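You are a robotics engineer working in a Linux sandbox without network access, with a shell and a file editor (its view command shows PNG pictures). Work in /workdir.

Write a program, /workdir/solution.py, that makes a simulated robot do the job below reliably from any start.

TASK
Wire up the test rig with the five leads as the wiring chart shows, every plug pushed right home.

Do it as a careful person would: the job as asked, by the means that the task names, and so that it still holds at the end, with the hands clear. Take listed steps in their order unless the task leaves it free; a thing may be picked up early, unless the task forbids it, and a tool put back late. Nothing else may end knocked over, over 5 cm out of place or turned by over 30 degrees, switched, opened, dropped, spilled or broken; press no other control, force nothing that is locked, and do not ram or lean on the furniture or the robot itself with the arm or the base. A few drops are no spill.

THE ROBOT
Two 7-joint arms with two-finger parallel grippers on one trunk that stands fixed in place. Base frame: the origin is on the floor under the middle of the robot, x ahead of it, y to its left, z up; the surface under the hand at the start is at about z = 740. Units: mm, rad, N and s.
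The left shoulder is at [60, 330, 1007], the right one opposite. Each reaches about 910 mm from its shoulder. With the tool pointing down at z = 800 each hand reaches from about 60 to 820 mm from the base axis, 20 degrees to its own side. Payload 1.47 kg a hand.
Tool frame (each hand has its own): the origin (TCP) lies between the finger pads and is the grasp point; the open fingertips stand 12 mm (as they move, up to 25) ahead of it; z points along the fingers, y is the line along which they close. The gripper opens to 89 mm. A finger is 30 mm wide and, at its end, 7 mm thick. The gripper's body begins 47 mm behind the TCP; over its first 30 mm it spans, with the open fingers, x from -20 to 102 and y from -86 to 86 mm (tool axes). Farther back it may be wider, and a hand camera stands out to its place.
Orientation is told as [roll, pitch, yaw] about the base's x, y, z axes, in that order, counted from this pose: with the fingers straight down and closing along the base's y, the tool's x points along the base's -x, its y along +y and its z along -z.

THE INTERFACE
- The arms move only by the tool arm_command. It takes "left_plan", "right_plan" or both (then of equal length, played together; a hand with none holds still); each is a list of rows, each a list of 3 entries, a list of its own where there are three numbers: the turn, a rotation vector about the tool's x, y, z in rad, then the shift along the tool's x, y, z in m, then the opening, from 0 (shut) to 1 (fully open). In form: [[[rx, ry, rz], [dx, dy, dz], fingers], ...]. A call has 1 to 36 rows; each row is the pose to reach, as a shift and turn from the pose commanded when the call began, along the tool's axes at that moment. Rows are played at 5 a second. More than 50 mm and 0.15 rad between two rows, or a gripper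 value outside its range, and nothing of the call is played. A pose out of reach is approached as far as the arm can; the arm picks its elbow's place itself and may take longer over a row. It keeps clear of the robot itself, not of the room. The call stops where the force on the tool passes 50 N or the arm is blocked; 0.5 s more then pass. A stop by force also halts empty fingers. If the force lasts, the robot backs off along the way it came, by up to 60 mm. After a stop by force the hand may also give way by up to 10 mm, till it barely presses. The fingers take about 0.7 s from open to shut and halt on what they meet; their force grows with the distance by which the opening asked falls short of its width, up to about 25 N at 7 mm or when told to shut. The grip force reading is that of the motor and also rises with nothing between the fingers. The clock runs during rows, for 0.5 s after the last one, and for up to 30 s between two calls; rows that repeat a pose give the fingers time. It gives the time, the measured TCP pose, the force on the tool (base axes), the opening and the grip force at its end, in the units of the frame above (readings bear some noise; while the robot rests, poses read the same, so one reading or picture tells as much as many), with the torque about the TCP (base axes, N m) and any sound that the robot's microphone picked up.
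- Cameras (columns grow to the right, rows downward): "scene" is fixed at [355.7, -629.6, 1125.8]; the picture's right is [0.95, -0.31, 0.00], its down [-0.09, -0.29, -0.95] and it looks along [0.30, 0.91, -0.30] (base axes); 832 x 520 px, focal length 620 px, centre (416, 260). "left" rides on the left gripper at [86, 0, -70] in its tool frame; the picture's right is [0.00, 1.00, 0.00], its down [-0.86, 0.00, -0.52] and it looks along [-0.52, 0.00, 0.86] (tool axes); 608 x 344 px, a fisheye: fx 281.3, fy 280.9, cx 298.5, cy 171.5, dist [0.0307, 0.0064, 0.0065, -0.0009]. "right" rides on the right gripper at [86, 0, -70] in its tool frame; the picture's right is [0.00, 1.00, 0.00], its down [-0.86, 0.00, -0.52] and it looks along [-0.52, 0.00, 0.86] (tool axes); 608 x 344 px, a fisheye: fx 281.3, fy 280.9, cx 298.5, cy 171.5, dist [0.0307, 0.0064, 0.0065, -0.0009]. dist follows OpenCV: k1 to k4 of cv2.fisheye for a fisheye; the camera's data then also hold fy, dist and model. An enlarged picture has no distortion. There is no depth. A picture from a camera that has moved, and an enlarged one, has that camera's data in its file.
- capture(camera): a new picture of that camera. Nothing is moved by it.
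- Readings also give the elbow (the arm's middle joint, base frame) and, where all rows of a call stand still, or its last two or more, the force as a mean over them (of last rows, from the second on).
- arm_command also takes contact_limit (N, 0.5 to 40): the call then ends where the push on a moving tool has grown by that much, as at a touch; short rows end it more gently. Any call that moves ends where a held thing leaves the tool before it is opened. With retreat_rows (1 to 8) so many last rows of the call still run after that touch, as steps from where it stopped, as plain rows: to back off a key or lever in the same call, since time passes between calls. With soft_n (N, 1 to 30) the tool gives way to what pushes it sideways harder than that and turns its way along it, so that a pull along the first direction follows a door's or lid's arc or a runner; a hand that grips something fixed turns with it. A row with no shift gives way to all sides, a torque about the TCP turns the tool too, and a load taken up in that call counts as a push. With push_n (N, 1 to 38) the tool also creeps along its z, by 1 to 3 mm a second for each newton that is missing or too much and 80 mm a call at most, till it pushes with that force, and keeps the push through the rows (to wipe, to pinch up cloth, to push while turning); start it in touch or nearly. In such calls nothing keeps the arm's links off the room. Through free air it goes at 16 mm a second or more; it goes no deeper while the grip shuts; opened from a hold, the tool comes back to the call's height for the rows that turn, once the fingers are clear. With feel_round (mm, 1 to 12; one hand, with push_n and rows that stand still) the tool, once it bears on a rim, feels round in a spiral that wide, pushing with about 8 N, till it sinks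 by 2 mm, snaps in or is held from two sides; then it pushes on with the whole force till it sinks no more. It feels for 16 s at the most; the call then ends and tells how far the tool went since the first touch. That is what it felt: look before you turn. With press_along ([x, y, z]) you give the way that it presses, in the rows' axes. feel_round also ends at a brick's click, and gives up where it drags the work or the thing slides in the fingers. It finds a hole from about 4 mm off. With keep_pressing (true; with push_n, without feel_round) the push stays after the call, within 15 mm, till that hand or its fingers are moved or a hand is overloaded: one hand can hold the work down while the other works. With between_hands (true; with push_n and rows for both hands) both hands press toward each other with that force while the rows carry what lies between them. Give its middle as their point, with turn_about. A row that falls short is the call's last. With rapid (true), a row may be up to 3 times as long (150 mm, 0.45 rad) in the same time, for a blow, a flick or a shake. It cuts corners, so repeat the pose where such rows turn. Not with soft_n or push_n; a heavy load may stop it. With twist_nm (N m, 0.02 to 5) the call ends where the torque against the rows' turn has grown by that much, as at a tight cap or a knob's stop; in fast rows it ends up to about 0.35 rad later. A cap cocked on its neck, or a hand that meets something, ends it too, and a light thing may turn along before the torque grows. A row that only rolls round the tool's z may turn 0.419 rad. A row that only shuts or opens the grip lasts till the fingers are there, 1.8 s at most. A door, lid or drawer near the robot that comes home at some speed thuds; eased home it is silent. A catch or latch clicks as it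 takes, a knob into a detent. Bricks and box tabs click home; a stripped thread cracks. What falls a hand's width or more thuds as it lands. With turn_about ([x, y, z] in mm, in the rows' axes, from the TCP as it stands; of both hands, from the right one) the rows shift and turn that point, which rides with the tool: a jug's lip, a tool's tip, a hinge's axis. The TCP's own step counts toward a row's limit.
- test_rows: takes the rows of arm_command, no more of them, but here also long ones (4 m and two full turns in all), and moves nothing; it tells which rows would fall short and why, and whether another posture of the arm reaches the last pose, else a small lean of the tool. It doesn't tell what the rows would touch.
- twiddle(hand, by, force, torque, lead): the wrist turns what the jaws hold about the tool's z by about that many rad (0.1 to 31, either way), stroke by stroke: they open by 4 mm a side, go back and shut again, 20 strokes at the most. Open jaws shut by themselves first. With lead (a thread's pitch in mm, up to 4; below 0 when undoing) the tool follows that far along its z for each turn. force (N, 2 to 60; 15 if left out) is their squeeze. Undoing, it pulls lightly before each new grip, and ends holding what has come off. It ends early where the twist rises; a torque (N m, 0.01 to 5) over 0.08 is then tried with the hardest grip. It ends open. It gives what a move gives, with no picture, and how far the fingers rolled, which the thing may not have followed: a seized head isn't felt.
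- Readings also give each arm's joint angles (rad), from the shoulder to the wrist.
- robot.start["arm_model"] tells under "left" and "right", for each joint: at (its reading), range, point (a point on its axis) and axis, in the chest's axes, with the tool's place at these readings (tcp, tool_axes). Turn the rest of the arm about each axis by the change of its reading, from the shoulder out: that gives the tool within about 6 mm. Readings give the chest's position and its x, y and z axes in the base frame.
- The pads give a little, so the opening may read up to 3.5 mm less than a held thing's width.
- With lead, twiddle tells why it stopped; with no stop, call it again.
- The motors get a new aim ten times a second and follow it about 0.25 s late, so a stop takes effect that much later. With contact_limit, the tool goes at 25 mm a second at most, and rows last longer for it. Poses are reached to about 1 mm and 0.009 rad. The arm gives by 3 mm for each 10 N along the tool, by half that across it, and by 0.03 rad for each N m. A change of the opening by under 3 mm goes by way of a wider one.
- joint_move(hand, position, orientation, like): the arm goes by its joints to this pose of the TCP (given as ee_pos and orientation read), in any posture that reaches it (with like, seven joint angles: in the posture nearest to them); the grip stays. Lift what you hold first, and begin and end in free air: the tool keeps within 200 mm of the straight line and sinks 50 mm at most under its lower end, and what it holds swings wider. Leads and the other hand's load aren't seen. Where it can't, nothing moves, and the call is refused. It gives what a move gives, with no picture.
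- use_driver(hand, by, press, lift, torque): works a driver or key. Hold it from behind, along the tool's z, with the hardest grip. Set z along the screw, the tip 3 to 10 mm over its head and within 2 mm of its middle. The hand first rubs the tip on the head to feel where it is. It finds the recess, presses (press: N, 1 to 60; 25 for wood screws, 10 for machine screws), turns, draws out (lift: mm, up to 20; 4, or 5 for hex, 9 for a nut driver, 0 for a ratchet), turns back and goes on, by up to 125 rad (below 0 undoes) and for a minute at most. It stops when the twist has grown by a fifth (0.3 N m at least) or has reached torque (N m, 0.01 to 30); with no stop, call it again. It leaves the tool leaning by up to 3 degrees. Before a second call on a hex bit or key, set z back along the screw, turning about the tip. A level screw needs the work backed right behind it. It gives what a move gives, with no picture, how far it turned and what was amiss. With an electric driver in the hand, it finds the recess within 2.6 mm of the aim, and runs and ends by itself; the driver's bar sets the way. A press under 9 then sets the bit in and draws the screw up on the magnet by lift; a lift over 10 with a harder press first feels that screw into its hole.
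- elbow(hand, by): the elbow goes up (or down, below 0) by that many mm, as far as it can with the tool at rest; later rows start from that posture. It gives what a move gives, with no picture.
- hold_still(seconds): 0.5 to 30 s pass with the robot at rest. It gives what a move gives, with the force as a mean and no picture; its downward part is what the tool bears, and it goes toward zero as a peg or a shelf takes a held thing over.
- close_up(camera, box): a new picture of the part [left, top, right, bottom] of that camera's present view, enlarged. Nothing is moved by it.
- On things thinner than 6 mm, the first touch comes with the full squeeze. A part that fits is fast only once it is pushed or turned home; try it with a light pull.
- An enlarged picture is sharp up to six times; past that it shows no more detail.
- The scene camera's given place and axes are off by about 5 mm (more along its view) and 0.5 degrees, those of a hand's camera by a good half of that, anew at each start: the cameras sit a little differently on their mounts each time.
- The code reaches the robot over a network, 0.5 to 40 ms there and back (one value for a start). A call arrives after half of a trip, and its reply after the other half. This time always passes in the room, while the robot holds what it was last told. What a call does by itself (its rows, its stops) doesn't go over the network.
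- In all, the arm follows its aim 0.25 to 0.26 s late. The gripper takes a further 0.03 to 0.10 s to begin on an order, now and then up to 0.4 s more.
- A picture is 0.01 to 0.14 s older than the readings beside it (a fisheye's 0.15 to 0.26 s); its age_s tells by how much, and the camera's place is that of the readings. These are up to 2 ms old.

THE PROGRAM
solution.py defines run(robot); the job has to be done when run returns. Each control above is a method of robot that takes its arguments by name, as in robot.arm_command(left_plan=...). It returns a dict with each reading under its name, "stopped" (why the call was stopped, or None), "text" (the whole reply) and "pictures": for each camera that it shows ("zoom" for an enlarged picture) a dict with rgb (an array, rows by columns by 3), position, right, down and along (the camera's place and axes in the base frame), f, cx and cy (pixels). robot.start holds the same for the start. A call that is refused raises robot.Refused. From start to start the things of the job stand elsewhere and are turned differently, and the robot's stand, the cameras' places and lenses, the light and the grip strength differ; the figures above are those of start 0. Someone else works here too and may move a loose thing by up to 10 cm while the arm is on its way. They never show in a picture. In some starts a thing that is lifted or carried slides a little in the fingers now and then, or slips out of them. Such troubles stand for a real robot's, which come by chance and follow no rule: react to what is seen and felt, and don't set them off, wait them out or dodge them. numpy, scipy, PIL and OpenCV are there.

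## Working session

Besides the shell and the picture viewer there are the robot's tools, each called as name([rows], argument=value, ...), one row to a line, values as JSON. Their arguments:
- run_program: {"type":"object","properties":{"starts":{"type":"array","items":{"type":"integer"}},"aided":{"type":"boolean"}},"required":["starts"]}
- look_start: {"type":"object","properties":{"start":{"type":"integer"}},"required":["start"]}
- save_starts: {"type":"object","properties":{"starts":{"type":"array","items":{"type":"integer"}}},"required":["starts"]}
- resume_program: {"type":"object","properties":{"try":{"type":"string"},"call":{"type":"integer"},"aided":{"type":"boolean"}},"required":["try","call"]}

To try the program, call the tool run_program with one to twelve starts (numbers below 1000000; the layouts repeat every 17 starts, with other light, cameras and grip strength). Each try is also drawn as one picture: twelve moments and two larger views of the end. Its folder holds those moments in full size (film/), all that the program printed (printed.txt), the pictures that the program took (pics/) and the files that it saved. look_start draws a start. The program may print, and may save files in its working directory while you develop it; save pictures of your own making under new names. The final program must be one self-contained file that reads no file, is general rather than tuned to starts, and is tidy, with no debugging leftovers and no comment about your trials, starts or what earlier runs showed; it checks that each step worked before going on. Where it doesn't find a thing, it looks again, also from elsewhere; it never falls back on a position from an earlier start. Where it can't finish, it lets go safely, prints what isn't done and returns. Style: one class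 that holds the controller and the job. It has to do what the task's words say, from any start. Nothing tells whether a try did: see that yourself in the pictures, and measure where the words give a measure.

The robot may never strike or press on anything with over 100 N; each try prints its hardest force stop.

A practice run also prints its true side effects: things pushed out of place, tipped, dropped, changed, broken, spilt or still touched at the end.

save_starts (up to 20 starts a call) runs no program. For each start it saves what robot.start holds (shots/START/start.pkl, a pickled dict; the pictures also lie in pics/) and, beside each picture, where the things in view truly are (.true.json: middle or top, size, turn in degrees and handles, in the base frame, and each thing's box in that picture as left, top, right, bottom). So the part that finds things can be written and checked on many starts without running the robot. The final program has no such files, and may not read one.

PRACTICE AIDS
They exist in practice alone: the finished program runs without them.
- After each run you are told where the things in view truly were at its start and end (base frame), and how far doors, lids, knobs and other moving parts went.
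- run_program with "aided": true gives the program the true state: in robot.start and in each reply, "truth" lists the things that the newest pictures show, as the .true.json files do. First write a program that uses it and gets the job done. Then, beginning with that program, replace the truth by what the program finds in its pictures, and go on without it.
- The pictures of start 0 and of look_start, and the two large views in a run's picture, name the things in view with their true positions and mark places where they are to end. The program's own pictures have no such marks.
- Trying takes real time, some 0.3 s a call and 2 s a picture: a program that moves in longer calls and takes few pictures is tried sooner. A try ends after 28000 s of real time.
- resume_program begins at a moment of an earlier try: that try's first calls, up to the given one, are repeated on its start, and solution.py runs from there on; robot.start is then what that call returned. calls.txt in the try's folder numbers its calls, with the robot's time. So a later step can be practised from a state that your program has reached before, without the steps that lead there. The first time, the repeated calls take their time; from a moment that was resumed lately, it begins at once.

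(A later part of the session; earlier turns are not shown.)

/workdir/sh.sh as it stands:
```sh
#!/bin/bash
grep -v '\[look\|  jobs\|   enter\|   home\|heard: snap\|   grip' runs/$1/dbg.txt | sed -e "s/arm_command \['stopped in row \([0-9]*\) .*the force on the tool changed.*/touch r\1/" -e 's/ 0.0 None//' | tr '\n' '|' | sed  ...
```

run_program(starts=[300,305,400,407,424,405,414,402,413,403,411,406], aided=true)

```text
start 300: the program ran to its end; ended at 950 s after 485 calls; force stops 0; side effects: none; picture: runs/030_start300/film.png
truly, at the start (base frame, mm): red power lead middle [505.0, 478.0, 743.0]; yellow power plug middle [599.0, 473.0, 746.0], turned -113.0 degrees; yellow power plug middle [574.0, 414.0, 746.0], turned -113.0 degrees; red power lead middle [500.0, 2.0, 743.0]; yellow power plug middle [563.0, 71.0, 746.0], turned -62.0 degrees; yellow power plug middle [592.0, 15.0, 746.0], turned -62.0 degrees; black motor lead middle [462.0, 241.0, 743.0]; orange motor plug middle [554.0, 242.0, 746.0], turned -110.0 degrees; orange motor plug middle [532.0, 182.0, 746.0], turned -110.0 degrees; blue signal lead middle [548.0, 160.0, 743.0]; white signal plug middle [633.0, 169.0, 746.0], turned -95.0 degrees; white signal plug middle [628.0, 105.0, 746.0], turned -94.0 degrees; blue signal lead middle [525.0, -80.0, 743.0]; white signal plug middle [617.0, -81.0, 746.0], turned -111.0 degrees; white signal plug middle [594.0, -141.0, 746.0], turned -111.0 degrees; flight controller middle [518.0, -260.0, 744.0], turned 0.0 degrees
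truly, at the end (base frame, mm): red power lead middle [609.0, 409.0, 760.0]; yellow power plug middle [694.0, 461.0, 774.0], turned -90.0 degrees; yellow power plug middle [694.0, 357.0, 774.0], turned -90.0 degrees; red power lead middle [606.0, 284.0, 764.0]; yellow power plug middle [694.0, 315.0, 774.0], turned -90.0 degrees; yellow power plug middle [694.0, 253.0, 774.0], turned -90.0 degrees; black motor lead middle [608.0, 159.0, 764.0]; orange motor plug middle [692.0, 211.0, 774.0], turned -90.0 degrees; orange motor plug middle [692.0, 107.0, 774.0], turned -90.0 degrees; blue signal lead middle [612.0, 116.0, 762.0]; white signal plug middle [692.0, 169.0, 774.0], turned -90.0 degrees; white signal plug middle [692.0, 45.0, 774.0], turned -90.0 degrees; blue signal lead middle [606.0, -70.0, 763.0]; white signal plug middle [692.0, -39.0, 774.0], turned -90.0 degrees; white signal plug middle [691.0, -101.0, 774.0], turned -90.0 degrees; drone camera middle [515.0, -410.0, 751.0], turned 180.0 degrees
wired 10 looks 88

start 305: the program ran to its end; ended at 753 s after 393 calls; force stops 0; side effects: none; picture: runs/030_start305/film.png
truly, at the start (base frame, mm): red power lead middle [445.0, 391.0, 743.0]; yellow power plug middle [539.0, 399.0, 746.0], turned -105.0 degrees; yellow power plug middle [522.0, 337.0, 746.0], turned -105.0 degrees; red power lead middle [399.0, 69.0, 743.0]; yellow power plug middle [476.0, 123.0, 747.0], turned -75.0 degrees; yellow power plug middle [492.0, 60.0, 747.0], turned -74.0 degrees; black motor lead middle [437.0, 240.0, 743.0]; orange motor plug middle [520.0, 280.0, 746.0], turned -84.0 degrees; orange motor plug middle [526.0, 217.0, 746.0], turned -84.0 degrees; blue signal lead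 middle [462.0, 133.0, 743.0]; white signal plug middle [541.0, 172.0, 746.0], turned -92.0 degrees; white signal plug middle [539.0, 108.0, 746.0], turned -92.0 degrees; blue signal lead middle [441.0, 10.0, 744.0]; white signal plug middle [532.0, 2.0, 746.0], turned -116.0 degrees; white signal plug middle [505.0, -56.0, 746.0], turned -115.0 degrees
truly, at the end (base frame, mm): red power lead middle [557.0, 233.0, 760.0]; yellow power plug middle [643.0, 265.0, 774.0], turned -90.0 degrees; yellow power plug middle [643.0, 203.0, 774.0], turned -90.0 degrees; red power lead middle [559.0, 359.0, 761.0]; yellow power plug middle [643.0, 411.0, 774.0], turned -90.0 degrees; yellow power plug middle [644.0, 307.0, 774.0], turned -90.0 degrees; black motor lead middle [558.0, 109.0, 766.0]; orange motor plug middle [641.0, 161.0, 774.0], turned -90.0 degrees; orange motor plug middle [641.0, 57.0, 774.0], turned -90.0 degrees; blue signal lead middle [566.0, 48.0, 765.0]; white signal plug middle [642.0, 119.0, 774.0], turned -90.0 degrees; white signal plug middle [642.0, -5.0, 774.0], turned -90.0 degrees; blue signal lead middle [556.0, -120.0, 768.0]; white signal plug middle [641.0, -89.0, 774.0], turned -90.0 degrees; white signal plug middle [642.0, -151.0, 774.0], turned -90.0 degrees; drone camera middle [465.0, -460.0, 751.0], turned -180.0 degrees
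wired 10 looks 80

start 400: the program ran to its end; ended at 765 s after 409 calls; force stops 0; side effects: none; picture: runs/030_start400/film.png
truly, at the start (base frame, mm): red power lead middle [460.0, 437.0, 743.0]; yellow power plug middle [553.0, 431.0, 746.0], turned -114.0 degrees; yellow power plug middle [527.0, 372.0, 746.0], turned -114.0 degrees; red power lead middle [454.0, 4.0, 743.0]; yellow power plug middle [545.0, 27.0, 746.0], turned -96.0 degrees; yellow power plug middle [539.0, -37.0, 746.0], turned -96.0 degrees; black motor lead middle [406.0, 194.0, 745.0]; orange motor plug middle [497.0, 189.0, 746.0], turned -111.0 degrees; orange motor plug middle [474.0, 134.0, 746.0], turned -111.0 degrees; blue signal lead middle [451.0, 151.0, 743.0]; white signal plug middle [541.0, 137.0, 746.0], turned -119.0 degrees; white signal plug middle [510.0, 81.0, 746.0], turned -119.0 degrees; blue signal lead middle [501.0, -83.0, 743.0]; white signal plug middle [592.0, -90.0, 746.0], turned -115.0 degrees; white signal plug middle [565.0, -148.0, 746.0], turned -115.0 degrees; flight controller middle [468.0, -310.0, 744.0], turned 0.0 degrees
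truly, at the end (base frame, mm): red power lead middle [559.0, 359.0, 760.0]; yellow power plug middle [644.0, 411.0, 774.0], turned -90.0 degrees; yellow power plug middle [644.0, 307.0, 774.0], turned -90.0 degrees; red power lead middle [556.0, 234.0, 764.0]; yellow power plug middle [644.0, 265.0, 774.0], turned -90.0 degrees; yellow power plug middle [644.0, 203.0, 774.0], turned -90.0 degrees; black motor lead middle [558.0, 109.0, 765.0]; orange motor plug middle [642.0, 161.0, 774.0], turned -90.0 degrees; orange motor plug middle [642.0, 57.0, 774.0], turned -90.0 degrees; blue signal lead middle [560.0, 57.0, 763.0]; white signal plug middle [642.0, 119.0, 774.0], turned -90.0 degrees; white signal plug middle [642.0, -5.0, 774.0], turned -90.0 degrees; blue signal lead middle [556.0, -120.0, 765.0]; white signal plug middle [641.0, -89.0, 774.0], turned -90.0 degrees; white signal plug middle [642.0, -151.0, 774.0], turned -90.0 degrees; drone camera middle [465.0, -460.0, 751.0], turned 180.0 degrees
wired 10 looks 79

start 407: the program ran to its end; ended at 848 s after 443 calls; force stops 0; side effects: none; picture: runs/030_start407/film.png
truly, at the start (base frame, mm): red power lead middle [445.0, 391.0, 743.0]; yellow power plug middle [539.0, 399.0, 746.0], turned -105.0 degrees; yellow power plug middle [522.0, 337.0, 746.0], turned -105.0 degrees; red power lead middle [399.0, 69.0, 743.0]; yellow power plug middle [476.0, 123.0, 747.0], turned -75.0 degrees; yellow power plug middle [492.0, 60.0, 747.0], turned -74.0 degrees; black motor lead middle [437.0, 240.0, 743.0]; orange motor plug middle [520.0, 280.0, 746.0], turned -84.0 degrees; orange motor plug middle [526.0, 217.0, 746.0], turned -84.0 degrees; blue signal lead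 middle [462.0, 133.0, 743.0]; white signal plug middle [541.0, 172.0, 746.0], turned -92.0 degrees; white signal plug middle [539.0, 108.0, 746.0], turned -92.0 degrees; blue signal lead middle [441.0, 10.0, 744.0]; white signal plug middle [532.0, 2.0, 746.0], turned -116.0 degrees; white signal plug middle [505.0, -56.0, 746.0], turned -115.0 degrees; flight controller middle [468.0, -310.0, 744.0], turned 0.0 degrees
truly, at the end (base frame, mm): red power lead middle [558.0, 233.0, 759.0]; yellow power plug middle [644.0, 265.0, 774.0], turned -90.0 degrees; yellow power plug middle [644.0, 203.0, 774.0], turned -90.0 degrees; red power lead middle [560.0, 359.0, 760.0]; yellow power plug middle [644.0, 411.0, 774.0], turned -90.0 degrees; yellow power plug middle [644.0, 307.0, 774.0], turned -90.0 degrees; black motor lead middle [558.0, 109.0, 766.0]; orange motor plug middle [642.0, 161.0, 774.0], turned -90.0 degrees; orange motor plug middle [641.0, 57.0, 774.0], turned -90.0 degrees; blue signal lead middle [566.0, 48.0, 765.0]; white signal plug middle [641.0, 119.0, 774.0], turned -90.0 degrees; white signal plug middle [642.0, -5.0, 774.0], turned -90.0 degrees; blue signal lead middle [556.0, -120.0, 768.0]; white signal plug middle [641.0, -89.0, 774.0], turned -90.0 degrees; white signal plug middle [641.0, -151.0, 774.0], turned -90.0 degrees; drone camera middle [465.0, -460.0, 751.0], turned 180.0 degrees
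wired 10 looks 88

start 424: the program ran to its end; ended at 792 s after 399 calls; force stops 0; side effects: none; picture: runs/030_start424/film.png
truly, at the start (base frame, mm): red power lead middle [445.0, 391.0, 743.0]; yellow power plug middle [539.0, 399.0, 746.0], turned -105.0 degrees; yellow power plug middle [522.0, 337.0, 746.0], turned -105.0 degrees; red power lead middle [399.0, 69.0, 743.0]; yellow power plug middle [476.0, 123.0, 747.0], turned -75.0 degrees; yellow power plug middle [492.0, 60.0, 747.0], turned -74.0 degrees; black motor lead middle [437.0, 240.0, 743.0]; orange motor plug middle [520.0, 280.0, 746.0], turned -84.0 degrees; orange motor plug middle [526.0, 217.0, 746.0], turned -84.0 degrees; blue signal lead middle [462.0, 133.0, 743.0]; white signal plug middle [541.0, 172.0, 746.0], turned -92.0 degrees; white signal plug middle [539.0, 108.0, 746.0], turned -92.0 degrees; blue signal lead middle [441.0, 10.0, 744.0]; white signal plug middle [532.0, 2.0, 746.0], turned -116.0 degrees; white signal plug middle [505.0, -56.0, 746.0], turned -115.0 degrees; flight controller middle [468.0, -310.0, 744.0], turned 0.0 degrees
truly, at the end (base frame, mm): red power lead middle [558.0, 359.0, 764.0]; yellow power plug middle [644.0, 411.0, 774.0], turned -90.0 degrees; yellow power plug middle [644.0, 307.0, 774.0], turned -90.0 degrees; red power lead middle [557.0, 234.0, 763.0]; yellow power plug middle [644.0, 265.0, 774.0], turned -90.0 degrees; yellow power plug middle [644.0, 203.0, 774.0], turned -90.0 degrees; black motor lead middle [558.0, 109.0, 764.0]; orange motor plug middle [642.0, 161.0, 774.0], turned -90.0 degrees; orange motor plug middle [642.0, 57.0, 774.0], turned -90.0 degrees; blue signal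 lead middle [564.0, -130.0, 766.0]; white signal plug middle [641.0, -89.0, 774.0], turned -90.0 degrees; white signal plug middle [641.0, -151.0, 774.0], turned -90.0 degrees; blue signal lead middle [560.0, 57.0, 766.0]; white signal plug middle [642.0, 119.0, 774.0], turned -90.0 degrees; white signal plug middle [641.0, -5.0, 774.0], turned -90.0 degrees; drone camera middle [465.0, -460.0, 751.0], turned 180.0 degrees
wired 10 looks 77

start 405: the program ran to its end; ended at 951 s after 509 calls; force stops 0; side effects: none; picture: runs/030_start405/film.png
truly, at the start (base frame, mm): red power lead middle [356.0, 393.0, 743.0]; yellow power plug middle [439.0, 437.0, 746.0], turned -82.0 degrees; yellow power plug middle [448.0, 374.0, 746.0], turned -82.0 degrees; red power lead middle [363.0, 55.0, 743.0]; yellow power plug middle [451.0, 86.0, 746.0], turned -91.0 degrees; yellow power plug middle [450.0, 22.0, 746.0], turned -91.0 degrees; black motor lead middle [335.0, 317.0, 743.0]; orange motor plug middle [425.0, 302.0, 746.0], turned -120.0 degrees; orange motor plug middle [394.0, 247.0, 746.0], turned -120.0 degrees; blue signal lead middle [394.0, 286.0, 751.0]; white signal plug middle [483.0, 291.0, 746.0], turned -107.0 degrees; white signal plug middle [464.0, 230.0, 746.0], turned -107.0 degrees; blue signal lead middle [406.0, -126.0, 743.0]; white signal plug middle [482.0, -74.0, 746.0], turned -76.0 degrees; white signal plug middle [497.0, -137.0, 746.0], turned -76.0 degrees
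truly, at the end (base frame, mm): red power lead middle [458.0, 409.0, 765.0]; yellow power plug middle [543.0, 461.0, 774.0], turned -90.0 degrees; yellow power plug middle [544.0, 357.0, 774.0], turned -90.0 degrees; red power lead middle [457.0, 284.0, 762.0]; yellow power plug middle [544.0, 315.0, 774.0], turned -90.0 degrees; yellow power plug middle [544.0, 253.0, 774.0], turned -90.0 degrees; black motor lead middle [458.0, 157.0, 769.0]; orange motor plug middle [542.0, 211.0, 774.0], turned -90.0 degrees; orange motor plug middle [541.0, 107.0, 774.0], turned -90.0 degrees; blue signal lead middle [461.0, 107.0, 771.0]; white signal plug middle [542.0, 169.0, 774.0], turned -90.0 degrees; white signal plug middle [542.0, 45.0, 774.0], turned -90.0 degrees; blue signal lead middle [456.0, -70.0, 764.0]; white signal plug middle [541.0, -39.0, 774.0], turned -90.0 degrees; white signal plug middle [542.0, -101.0, 774.0], turned -90.0 degrees; drone camera middle [365.0, -410.0, 751.0], turned -180.0 degrees
wired 10 looks 101

start 414: the program ran to its end; ended at 980 s after 530 calls; force stops 0; side effects: none; picture: runs/030_start414/film.png
truly, at the start (base frame, mm): red power lead middle [368.0, 340.0, 744.0]; yellow power plug middle [435.0, 406.0, 746.0], turned -65.0 degrees; yellow power plug middle [459.0, 353.0, 747.0], turned -60.0 degrees; red power lead middle [351.0, -4.0, 743.0]; yellow power plug middle [431.0, 45.0, 746.0], turned -78.0 degrees; yellow power plug middle [444.0, -18.0, 746.0], turned -78.0 degrees; black motor lead middle [359.0, 285.0, 745.0]; orange motor plug middle [456.0, 289.0, 746.0], turned -104.0 degrees; orange motor plug middle [424.0, 226.0, 746.0], turned -109.0 degrees; blue signal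 lead middle [425.0, 241.0, 743.0]; white signal plug middle [509.0, 277.0, 746.0], turned -88.0 degrees; white signal plug middle [512.0, 213.0, 746.0], turned -88.0 degrees; blue signal lead middle [388.0, -113.0, 743.0]; white signal plug middle [466.0, -65.0, 746.0], turned -79.0 degrees; white signal plug middle [478.0, -128.0, 746.0], turned -79.0 degrees; propeller duct middle [480.0, -303.0, 753.0], turned -90.0 degrees
truly, at the end (base frame, mm): red power lead middle [459.0, 358.0, 761.0]; yellow power plug middle [544.0, 411.0, 774.0], turned -90.0 degrees; yellow power plug middle [544.0, 307.0, 774.0], turned -90.0 degrees; red power lead middle [457.0, 235.0, 761.0]; yellow power plug middle [544.0, 265.0, 774.0], turned -90.0 degrees; yellow power plug middle [544.0, 203.0, 774.0], turned -90.0 degrees; black motor lead middle [459.0, 109.0, 763.0]; orange motor plug middle [542.0, 161.0, 774.0], turned -90.0 degrees; orange motor plug middle [541.0, 57.0, 774.0], turned -90.0 degrees; blue signal lead middle [456.0, -120.0, 764.0]; white signal plug middle [542.0, -89.0, 774.0], turned -90.0 degrees; white signal plug middle [541.0, -151.0, 774.0], turned -90.0 degrees; blue signal lead middle [460.0, 57.0, 765.0]; white signal plug middle [542.0, 119.0, 774.0], turned -90.0 degrees; white signal plug middle [542.0, -5.0, 774.0], turned -90.0 degrees; drone camera middle [365.0, -460.0, 751.0], turned 180.0 degrees
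wired 10 looks 100

start 402: the program ran to its end; ended at 1064 s after 548 calls; force stops 0; side effects: none; picture: runs/030_start402/film.png
truly, at the start (base frame, mm): red power lead middle [505.0, 478.0, 743.0]; yellow power plug middle [599.0, 473.0, 746.0], turned -113.0 degrees; yellow power plug middle [574.0, 414.0, 746.0], turned -113.0 degrees; red power lead middle [500.0, 2.0, 743.0]; yellow power plug middle [563.0, 71.0, 746.0], turned -62.0 degrees; yellow power plug middle [592.0, 15.0, 746.0], turned -62.0 degrees; black motor lead middle [462.0, 241.0, 743.0]; orange motor plug middle [554.0, 242.0, 746.0], turned -110.0 degrees; orange motor plug middle [532.0, 182.0, 746.0], turned -110.0 degrees; blue signal lead middle [548.0, 160.0, 743.0]; white signal plug middle [633.0, 169.0, 746.0], turned -95.0 degrees; white signal plug middle [628.0, 105.0, 746.0], turned -94.0 degrees; blue signal lead middle [525.0, -80.0, 743.0]; white signal plug middle [617.0, -81.0, 746.0], turned -111.0 degrees; white signal plug middle [594.0, -141.0, 746.0], turned -111.0 degrees; flight controller middle [518.0, -260.0, 744.0], turned 0.0 degrees
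truly, at the end (base frame, mm): red power lead middle [609.0, 409.0, 760.0]; yellow power plug middle [694.0, 461.0, 774.0], turned -90.0 degrees; yellow power plug middle [694.0, 357.0, 774.0], turned -90.0 degrees; red power lead middle [607.0, 285.0, 761.0]; yellow power plug middle [694.0, 315.0, 774.0], turned -90.0 degrees; yellow power plug middle [694.0, 253.0, 774.0], turned -90.0 degrees; black motor lead middle [608.0, 159.0, 765.0]; orange motor plug middle [691.0, 211.0, 774.0], turned -90.0 degrees; orange motor plug middle [692.0, 107.0, 774.0], turned -90.0 degrees; blue signal lead middle [611.0, 116.0, 764.0]; white signal plug middle [692.0, 169.0, 774.0], turned -90.0 degrees; white signal plug middle [692.0, 45.0, 774.0], turned -90.0 degrees; blue signal lead middle [606.0, -70.0, 764.0]; white signal plug middle [692.0, -39.0, 774.0], turned -90.0 degrees; white signal plug middle [692.0, -101.0, 774.0], turned -90.0 degrees; drone camera middle [515.0, -410.0, 751.0], turned 180.0 degrees
wired 10 looks 100

start 413: the program ran to its end; ended at 721 s after 393 calls; force stops 0; side effects: none; picture: runs/030_start413/film.png
truly, at the start (base frame, mm): red power lead middle [371.0, 327.0, 744.0]; yellow power plug middle [456.0, 367.0, 746.0], turned -85.0 degrees; yellow power plug middle [461.0, 302.0, 747.0], turned -85.0 degrees; red power lead middle [470.0, 83.0, 748.0]; yellow power plug middle [562.0, 105.0, 746.0], turned -104.0 degrees; yellow power plug middle [547.0, 43.0, 747.0], turned -103.0 degrees; black motor lead middle [454.0, 310.0, 743.0]; orange motor plug middle [541.0, 339.0, 746.0], turned -92.0 degrees; orange motor plug middle [539.0, 275.0, 746.0], turned -92.0 degrees; blue signal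 lead middle [394.0, 165.0, 743.0]; white signal plug middle [476.0, 206.0, 746.0], turned -84.0 degrees; white signal plug middle [483.0, 142.0, 746.0], turned -84.0 degrees; blue signal lead middle [383.0, 65.0, 743.0]; white signal plug middle [474.0, 56.0, 746.0], turned -117.0 degrees; white signal plug middle [446.0, -2.0, 746.0], turned -116.0 degrees; propeller duct middle [530.0, -253.0, 753.0], turned -90.0 degrees
truly, at the end (base frame, mm): red power lead middle [508.0, 409.0, 763.0]; yellow power plug middle [594.0, 461.0, 774.0], turned -90.0 degrees; yellow power plug middle [594.0, 357.0, 774.0], turned -90.0 degrees; red power lead middle [509.0, 273.0, 772.0]; yellow power plug middle [594.0, 315.0, 774.0], turned -90.0 degrees; yellow power plug middle [594.0, 253.0, 774.0], turned -90.0 degrees; black motor lead middle [508.0, 159.0, 763.0]; orange motor plug middle [592.0, 211.0, 774.0], turned -90.0 degrees; orange motor plug middle [591.0, 107.0, 774.0], turned -90.0 degrees; blue signal lead middle [506.0, -70.0, 763.0]; white signal plug middle [591.0, -39.0, 774.0], turned -90.0 degrees; white signal plug middle [591.0, -101.0, 774.0], turned -90.0 degrees; blue signal lead middle [510.0, 107.0, 766.0]; white signal plug middle [592.0, 169.0, 774.0], turned -90.0 degrees; white signal plug middle [592.0, 45.0, 774.0], turned -90.0 degrees; drone camera middle [415.0, -410.0, 751.0], turned 180.0 degrees
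wired 10 looks 76

start 403: the program ran to its end; ended at 731 s after 410 calls; force stops 0; side effects: none; picture: runs/030_start403/film.png
truly, at the start (base frame, mm): red power lead middle [367.0, 442.0, 743.0]; yellow power plug middle [459.0, 423.0, 746.0], turned -122.0 degrees; yellow power plug middle [425.0, 368.0, 746.0], turned -122.0 degrees; red power lead middle [387.0, 81.0, 743.0]; yellow power plug middle [481.0, 83.0, 746.0], turned -108.0 degrees; yellow power plug middle [460.0, 23.0, 746.0], turned -108.0 degrees; black motor lead middle [397.0, 318.0, 743.0]; orange motor plug middle [483.0, 359.0, 746.0], turned -93.0 degrees; orange motor plug middle [480.0, 295.0, 746.0], turned -93.0 degrees; blue signal lead middle [504.0, 92.0, 743.0]; white signal plug middle [567.0, 87.0, 746.0], turned -89.0 degrees; white signal plug middle [568.0, 23.0, 746.0], turned -89.0 degrees; blue signal lead middle [421.0, -10.0, 743.0]; white signal plug middle [509.0, -34.0, 746.0], turned -125.0 degrees; white signal plug middle [472.0, -86.0, 746.0], turned -125.0 degrees
truly, at the end (base frame, mm): red power lead middle [508.0, 409.0, 763.0]; yellow power plug middle [594.0, 461.0, 774.0], turned -90.0 degrees; yellow power plug middle [593.0, 357.0, 774.0], turned -90.0 degrees; red power lead middle [507.0, 283.0, 760.0]; yellow power plug middle [594.0, 315.0, 774.0], turned -90.0 degrees; yellow power plug middle [593.0, 253.0, 774.0], turned -90.0 degrees; black motor lead middle [510.0, 149.0, 765.0]; orange motor plug middle [591.0, 211.0, 774.0], turned -90.0 degrees; orange motor plug middle [592.0, 107.0, 774.0], turned -90.0 degrees; blue signal lead middle [520.0, 127.0, 761.0]; white signal plug middle [591.0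, 169.0, 773.0], turned -89.0 degrees; white signal plug middle [592.0, 45.0, 774.0], turned -90.0 degrees; blue signal lead middle [506.0, -70.0, 764.0]; white signal plug middle [592.0, -39.0, 774.0], turned -90.0 degrees; white signal plug middle [592.0, -101.0, 774.0], turned -90.0 degrees; drone camera middle [415.0, -410.0, 751.0], turned -180.0 degrees
wired 10 looks 80

start 411: the program ran to its end; ended at 762 s after 396 calls; force stops 0; side effects: none; picture: runs/030_start411/film.png
truly, at the start (base frame, mm): red power lead middle [449.0, 461.0, 743.0]; yellow power plug middle [541.0, 477.0, 746.0], turned -100.0 degrees; yellow power plug middle [530.0, 414.0, 746.0], turned -100.0 degrees; red power lead middle [469.0, 6.0, 745.0]; yellow power plug middle [541.0, 68.0, 746.0], turned -71.0 degrees; yellow power plug middle [561.0, 7.0, 746.0], turned -71.0 degrees; black motor lead middle [499.0, 315.0, 743.0]; orange motor plug middle [591.0, 315.0, 746.0], turned -111.0 degrees; orange motor plug middle [568.0, 255.0, 746.0], turned -111.0 degrees; blue signal lead middle [519.0, 204.0, 743.0]; white signal plug middle [610.0, 198.0, 746.0], turned -114.0 degrees; white signal plug middle [584.0, 140.0, 746.0], turned -114.0 degrees; blue signal lead middle [429.0, -58.0, 743.0]; white signal plug middle [503.0, -4.0, 746.0], turned -74.0 degrees; white signal plug middle [521.0, -66.0, 746.0], turned -74.0 degrees; flight controller middle [468.0, -260.0, 744.0], turned 0.0 degrees
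truly, at the end (base frame, mm): red power lead middle [558.0, 409.0, 763.0]; yellow power plug middle [643.0, 461.0, 774.0], turned -90.0 degrees; yellow power plug middle [643.0, 357.0, 774.0], turned -90.0 degrees; red power lead middle [557.0, 280.0, 765.0]; yellow power plug middle [644.0, 315.0, 774.0], turned -90.0 degrees; yellow power plug middle [644.0, 253.0, 774.0], turned -90.0 degrees; black motor lead middle [558.0, 159.0, 766.0]; orange motor plug middle [641.0, 211.0, 774.0], turned -90.0 degrees; orange motor plug middle [641.0, 107.0, 774.0], turned -90.0 degrees; blue signal lead middle [560.0, 107.0, 764.0]; white signal plug middle [642.0, 169.0, 774.0], turned -90.0 degrees; white signal plug middle [642.0, 45.0, 774.0], turned -90.0 degrees; blue signal lead middle [556.0, -70.0, 764.0]; white signal plug middle [641.0, -39.0, 774.0], turned -90.0 degrees; white signal plug middle [642.0, -101.0, 774.0], turned -90.0 degrees; drone camera middle [465.0, -410.0, 751.0], turned -180.0 degrees
wired 10 looks 76

start 406: the program ran to its end; ended at 788 s after 420 calls; force stops 0; side effects: none; picture: runs/030_start406/film.png
truly, at the start (base frame, mm): red power lead middle [423.0, 398.0, 743.0]; yellow power plug middle [506.0, 441.0, 746.0], turned -82.0 degrees; yellow power plug middle [515.0, 378.0, 746.0], turned -82.0 degrees; red power lead middle [371.0, 140.0, 743.0]; yellow power plug middle [452.0, 187.0, 747.0], turned -80.0 degrees; yellow power plug middle [464.0, 124.0, 746.0], turned -80.0 degrees; black motor lead middle [458.0, 307.0, 743.0]; orange motor plug middle [543.0, 341.0, 746.0], turned -89.0 degrees; orange motor plug middle [545.0, 277.0, 746.0], turned -89.0 degrees; blue signal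 lead middle [454.0, 171.0, 743.0]; white signal plug middle [529.0, 224.0, 746.0], turned -75.0 degrees; white signal plug middle [545.0, 162.0, 746.0], turned -75.0 degrees; blue signal lead middle [415.0, -106.0, 743.0]; white signal plug middle [476.0, -38.0, 746.0], turned -63.0 degrees; white signal plug middle [506.0, -94.0, 746.0], turned -62.0 degrees; flight controller middle [418.0, -260.0, 744.0], turned 0.0 degrees
truly, at the end (base frame, mm): red power lead middle [508.0, 409.0, 764.0]; yellow power plug middle [594.0, 461.0, 774.0], turned -90.0 degrees; yellow power plug middle [594.0, 357.0, 774.0], turned -90.0 degrees; red power lead middle [507.0, 284.0, 762.0]; yellow power plug middle [594.0, 315.0, 774.0], turned -90.0 degrees; yellow power plug middle [594.0, 253.0, 774.0], turned -90.0 degrees; black motor lead middle [508.0, 158.0, 765.0]; orange motor plug middle [591.0, 211.0, 774.0], turned -90.0 degrees; orange motor plug middle [592.0, 107.0, 774.0], turned -90.0 degrees; blue signal lead middle [510.0, 107.0, 763.0]; white signal plug middle [592.0, 169.0, 774.0], turned -90.0 degrees; white signal plug middle [592.0, 45.0, 774.0], turned -90.0 degrees; blue signal lead middle [506.0, -70.0, 765.0]; white signal plug middle [591.0, -39.0, 774.0], turned -90.0 degrees; white signal plug middle [591.0, -101.0, 774.0], turned -90.0 degrees; drone camera middle [415.0, -410.0, 751.0], turned 180.0 degrees
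wired 10 looks 85
```

```bash
cd /workdir; for r in runs/030_*; do echo "== $r" $(grep -h 'Trouble\|leant\|thud\|short\|Traceback\|pop' $r/dbg.txt | sed -e 's/.*heard: //' | cut -c1-140 | sort | uniq -c); done; ./sh.sh 030_start402 200 | sed -n 4,20p;  ./sh.sh 030_start414 200
```

```text
== runs/030_start300
== runs/030_start305
== runs/030_start400
== runs/030_start402 1 pop']
== runs/030_start403
== runs/030_start405 1 short [ 450. -150. 1030.] [ 447.8 -146.4 1025.5] [ 1.66 1.1 -2.3 2.07 0.77 1.88 2.42] [ 0.75 -0.17 -0.28 2.05 -0.05 1.26 -2.66] 2 Trouble: the fingers met something beside a motor plug 1 Trouble: the right arm fell short 1 pop']
== runs/030_start406
== runs/030_start407 1 Trouble: the left arm was stopped: stopped in row 9 (left hand): the held thing left the tool; the commanded pose is now the measured one
== runs/030_start411
== runs/030_start413
== runs/030_start414 1 Trouble: the signal plug sits badly in the fingers 1 pop']
== runs/030_start424
t 292.8 s(W)(-47,-572,-13) p(-107,13,-23)(-132,-45,-22) p(-148,-390,-1)(-168,-450,0) s(-72,-292,-4)(-77,-356,-4) m(-63,-140,-6)(-82,-202,-6)| plan 6.1 plan 6.2 MOVE right signal [ -48. -573.] -> RADIO
t 355.8 p(-107,13,-23)(-132,-45,-22) s(-72,-292,-4)(-77,-356,-4) p(-148,-391,0)(-168,-451,0) m(-63,-140,-6)(-82,-202,-6)| plan 6.0 plan 6.0 MOVE left power [-169. -451.] -> [-170. -491.] None expect [
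t 382.9 s(-72,-292,-4)(-76,-356,-4) p(-107,13,-23)(-132,-45,-22) p(-156,-397,11)(-168,-492,-5) m(-63,-140,-6)(-82,-202,-6)| plan 6.0 MOVE right power [-169. -493.] -> [-170. -453.] None expect [-166. 
t 437.2 s(-72,-292,-4)(-77,-356,-4) p(-107,13,-23)(-132,-45,-22) p(-159,-396,-1)(-169,-454,0) m(-63,-140,-6)(-82,-202,-6)| plan 7.9 MOVE left power [-160. -396.] -> [-170. -356.] None expect [-170. -4
t 462.8 p(-170,-356,1)(-168,-452,-12) p(-107,13,-23)(-132,-45,-22) m(-63,-140,-6)(-82,-202,-6) s(-71,-292,-4)(-77,-356,-4)| plan 3.7 MOVE left power [-132. -45.] -> FUSE IN 0.0 expect [-40. -34.] | mo
t 519.6 p(-46,-31,11)(W) p(-170,-356,1)(-168,-452,-12) s(-71,-292,-4)(-77,-356,-4) m(-63,-140,-6)(-82,-202,-6)| plan 2.6 MOVE left power [-47. -32.] -> 12 V None expect [ -13. -104.] 
t 550.9 p(-170,-356,1)(-168,-452,-12) m(-63,-140,-6)(-82,-202,-6) s(-71,-292,-4)(-77,-356,-4)| plan 2.6 MOVE left signal [ -72. -292.] -> DATA None expect [ -60. -372.] 
t 597.0 s(W)(-73,-357,-19) p(-170,-356,1)(-168,-452,-13) m(-63,-140,-6)(-82,-202,-6)| plan 2.4 MOVE left signal [ -73. -358.] -> SPEED None expect [ -13. -292.] 
t 634.8 p(-170,-356,1)(-168,-452,-13) m(-63,-140,-6)(-82,-202,-6)| plan 2.3 MOVE left motor [ -83. -202.] -> MOTOR IN None expect [ -81. -209.] 
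t 701.8 m(-84,-205,55)(W) p(-170,-356,1)(-168,-452,-13)| plan 2.1 MOVE left motor [ -84. -206.] -> MOTOR None expect [ -13. -354.] 
t 750.5 p(-170,-356,1)(-168,-452,-13)| plan 1.5 MOVE left power [-170. -357.] -> FUSE OUT -16.0 expect [ -40. -200.] 
t 826.7 p(W)(-46,-224,-15)| plan 8.0 MOVE left power [ -13. -146.] -> FUSE OUT -16.0 expect [ -40. -200.] | > 846.9 417 arm_command ['heard: pop']
t 954.6 p(W)(-26,-192,8)| plan 0.0 MOVE left power [ -27. -192.] -> POWER None expect [ -13. -146.] |All five leads are wired and seen to be home.|
t 104.1 s(-86,-476,11)(-73,-539,11) p(-120,-7,25)(-96,-61,30)<m0.5 s(-44,-134,2)(-40,-198,2)<m1.0 p(-123,-366,11)(-110,-429,11) m(-98,-120,-13)(-128,-183,-19)<p0.5| plan 13.3 MOVE left power [-124. -3
t 136.4 s(-86,-476,11)(-73,-539,11) s(-44,-134,2)(-40,-198,2)<m1.0 p(-120,-7,25)(-96,-61,30)<m0.5 p(-169,-286,0)(-178,-376,-16) m(-98,-120,-13)(-128,-183,-19)<p0.5| plan 10.8 MOVE left motor [-129. -1
t 219.6 m(-50,-277,16)(W) s(-86,-476,11)(-73,-539,11) p(-113,-28,58)(-44,-79,47) p(-169,-286,0)(-178,-376,-16) s(-44,-134,3)(-40,-198,0)<p1.0| plan 15.3 MOVE left motor [ -51. -278.] -> MOTOR None exp
t 262.3 s(-86,-476,11)(-74,-539,11) p(-113,-28,58)(-44,-79,47) p(-169,-286,0)(-179,-376,-16) s(-44,-134,3)(-40,-198,0)<p1.0| plan 15.0 MOVE left cable [-152. -162.] -> [-208. -66.] 0.0 expect [-80. -9
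t 330.0 p(-88,1,5)(-87,-121,-11) p(-169,-286,0)(-178,-376,-16) s(-86,-476,11)(-73,-539,11) s(-44,-137,1)(-40,-198,0)| plan 4.5 MOVE left signal [ -86. -477.] -> DATA None expect [ -88. -437.] | > 352.
t 371.6 s(W)(-100,-406,-54) p(-88,1,5)(-87,-121,-11) s(-44,-137,1)(-40,-197,0) p(-169,-286,0)(-179,-376,-16)| plan 4.0 MOVE left signal [-100. -406.] -> SPEED None expect [ -13. -292.] 
t 426.4 p(-88,1,5)(-87,-121,-11) s(-44,-137,1)(-40,-197,0) p(-169,-286,0)(-179,-376,-16)| plan 3.3 MOVE left signal [ -40. -198.] -> RADIO OUT 0.0 expect [ -40. -492.] |Trouble: the signal plug sits b
t 529.5 s(-63,-502,2)(-53,-564,2) p(-89,1,5)(-88,-120,-11) p(-169,-286,0)(-178,-376,-16)| plan 1.7 MOVE left power [-89. 2.] -> 12 V None expect [ -67. -140.] 
t 575.6 p(W)(-81,-118,-35) s(-63,-502,2)(-53,-564,2) p(-169,-286,0)(-178,-376,-16)| plan 1.5 MOVE left power [ -82. -119.] -> FUSE IN None expect [-13. 0.] 
t 606.5 s(-63,-502,2)(-53,-564,2) p(-169,-286,0)(-178,-376,-16)| plan 1.4 MOVE left power [-169. -287.] -> FUSE OUT -16.0 expect [ -40. -200.] 
t 678.7 p(W)(-76,-242,-36) s(-63,-502,2)(-54,-564,2)| plan 8.2 MOVE left power [ -13. -146.] -> FUSE OUT -16.0 expect [ -40. -200.] | > 699.1 353 arm_command ['heard: pop']
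t 774.2 p(W)(-25,-181,15) s(-63,-502,2)(-54,-564,2)| plan 5.7 MOVE left power [ -25. -182.] -> POWER None expect [ -13. -146.] 
t 811.0 s(-63,-502,2)(-54,-564,2)| plan 0.1 MOVE right signal [ -54. -564.] -> RADIO OUT None expect [ -51. -490.] 
t 863.7 s(-45,-490,13)(W)| plan 0.0 MOVE right signal [ -45. -490.] -> AUX 2 None expect [ -13. -562.] |All five leads are wired and seen to be home.|
```

```bash
cd /workdir; ls; wc -l src/*; cat mk.sh; grep -n "DBG\|self.dbg\|dbg" src/[a-s]_*.py | grep -v "^src/dbg"
```

```text
b1.py
b2.py
b3.py
b4.py
b5.py
b6.py
b7.py
b8.py
ba0.py
ba1.py
base.py
cl.py
cl2.py
dev.py
ed.py
iktest.py
lg.py
mk.sh
mo.py
mont.py
off.py
old
pics
res.py
runs
sh.sh
shots
solution.py
src
st.py
start0
t1.py
t10.py
t11.py
t12.py
t13.py
t14.py
t15.py
t16.py
t17.py
t18.py
t19.py
t2.py
t3.py
t4.py
t5.py
t6.py
t7.py
t8.py
t9.py
tmp
  176 src/a_head.py
  240 src/b_arm.py
  162 src/c_rig.py
  116 src/d_plug.py
   31 src/dbg.py
  202 src/e_survey.py
  247 src/f_hand.py
  388 src/g_plan.py
   42 src/t_collect.py
   37 src/t_e1.py
   31 src/t_e2.py
   53 src/t_e3.py
   31 src/t_e4.py
   11 src/t_res.py
    9 src/t_run.py
 1776 total
#!/bin/bash
cd /workdir; cat src/[a-s]_*.py src/dbg.py src/$1.py > solution.py; python -c "import ast;ast.parse(open('solution.py').read())"
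src/b_arm.py:164:            print('   short', position, self.pose(hand)[0], self.joints('left'), self.joints('right'), self.state['text'][-200:])  #DBG
src/d_plug.py:75:        self.dbg = (edges, pixels, weight, misses(values), noise)
src/f_hand.py:54:        print('   socket', name, axes.T @ (origin - home), round(share, 2))  #DBG
src/f_hand.py:70:            print('   locate', round(found[2], 2), round(propped[2], 2), propped[0][2] - BENCH_Z, turn_of(self.plug_pose(hand, plug)[1].T @ propped[1]))  #DBG
src/f_hand.py:126:        print('   grip', kind, axes.T @ (origin - self.held_pose(hand)[0]), turn_of(self.held_pose(hand)[1].T @ axes) * 100, round(share, 2))  #DBG
src/f_hand.py:156:        if seen is None or np.linalg.norm(seen - mouth) > 1: print('   mouth', name, None if seen is None else seen - mouth)  #DBG
src/f_hand.py:177:            print('   enter', error, nose)  #DBG
src/f_hand.py:191:            print('   home', self.nose_from(hand, kind, mouth) - (nose, 0, 0), self.force(hand), heard)  #DBG
src/g_plan.py:204:        print('  plan', round(float(best[0]), 1), end='')  #DBG
src/g_plan.py:338:        print('t', self.state['t'], ' '.join(l['ends'][0]['kind'][0] + ''.join('(W)' if 'socket' in e else '(%d,%d,%d%s)' % (*e['at'], np.degrees(e['yaw']), '?' * ('hidden' in e)) for e in l['ends']) + ''.join('<%s%.1f' % (leads[u]['ends'][0]['kind'][0], w) for u, w in l['under'].items() if w) for l in leads if not l['done']))  #DBG
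src/g_plan.py:345:        print(' MOVE', move['hand'], move['goal']['kind'], move['plug']['at'].round(), '->', move['goal'].get('socket', move['goal']['at'].round()), move['sweep'], 'expect', move['after']['ends'][1 - (move['side'] or 0)]['at'].round(), move['plug'].get('part', ''))  #DBG
src/g_plan.py:373:            if not isinstance(trouble, RuntimeError): print(_tb.format_exc())  #DBG
src/g_plan.py:383:            if self.state['t'] > 2400: break  #DBG
```

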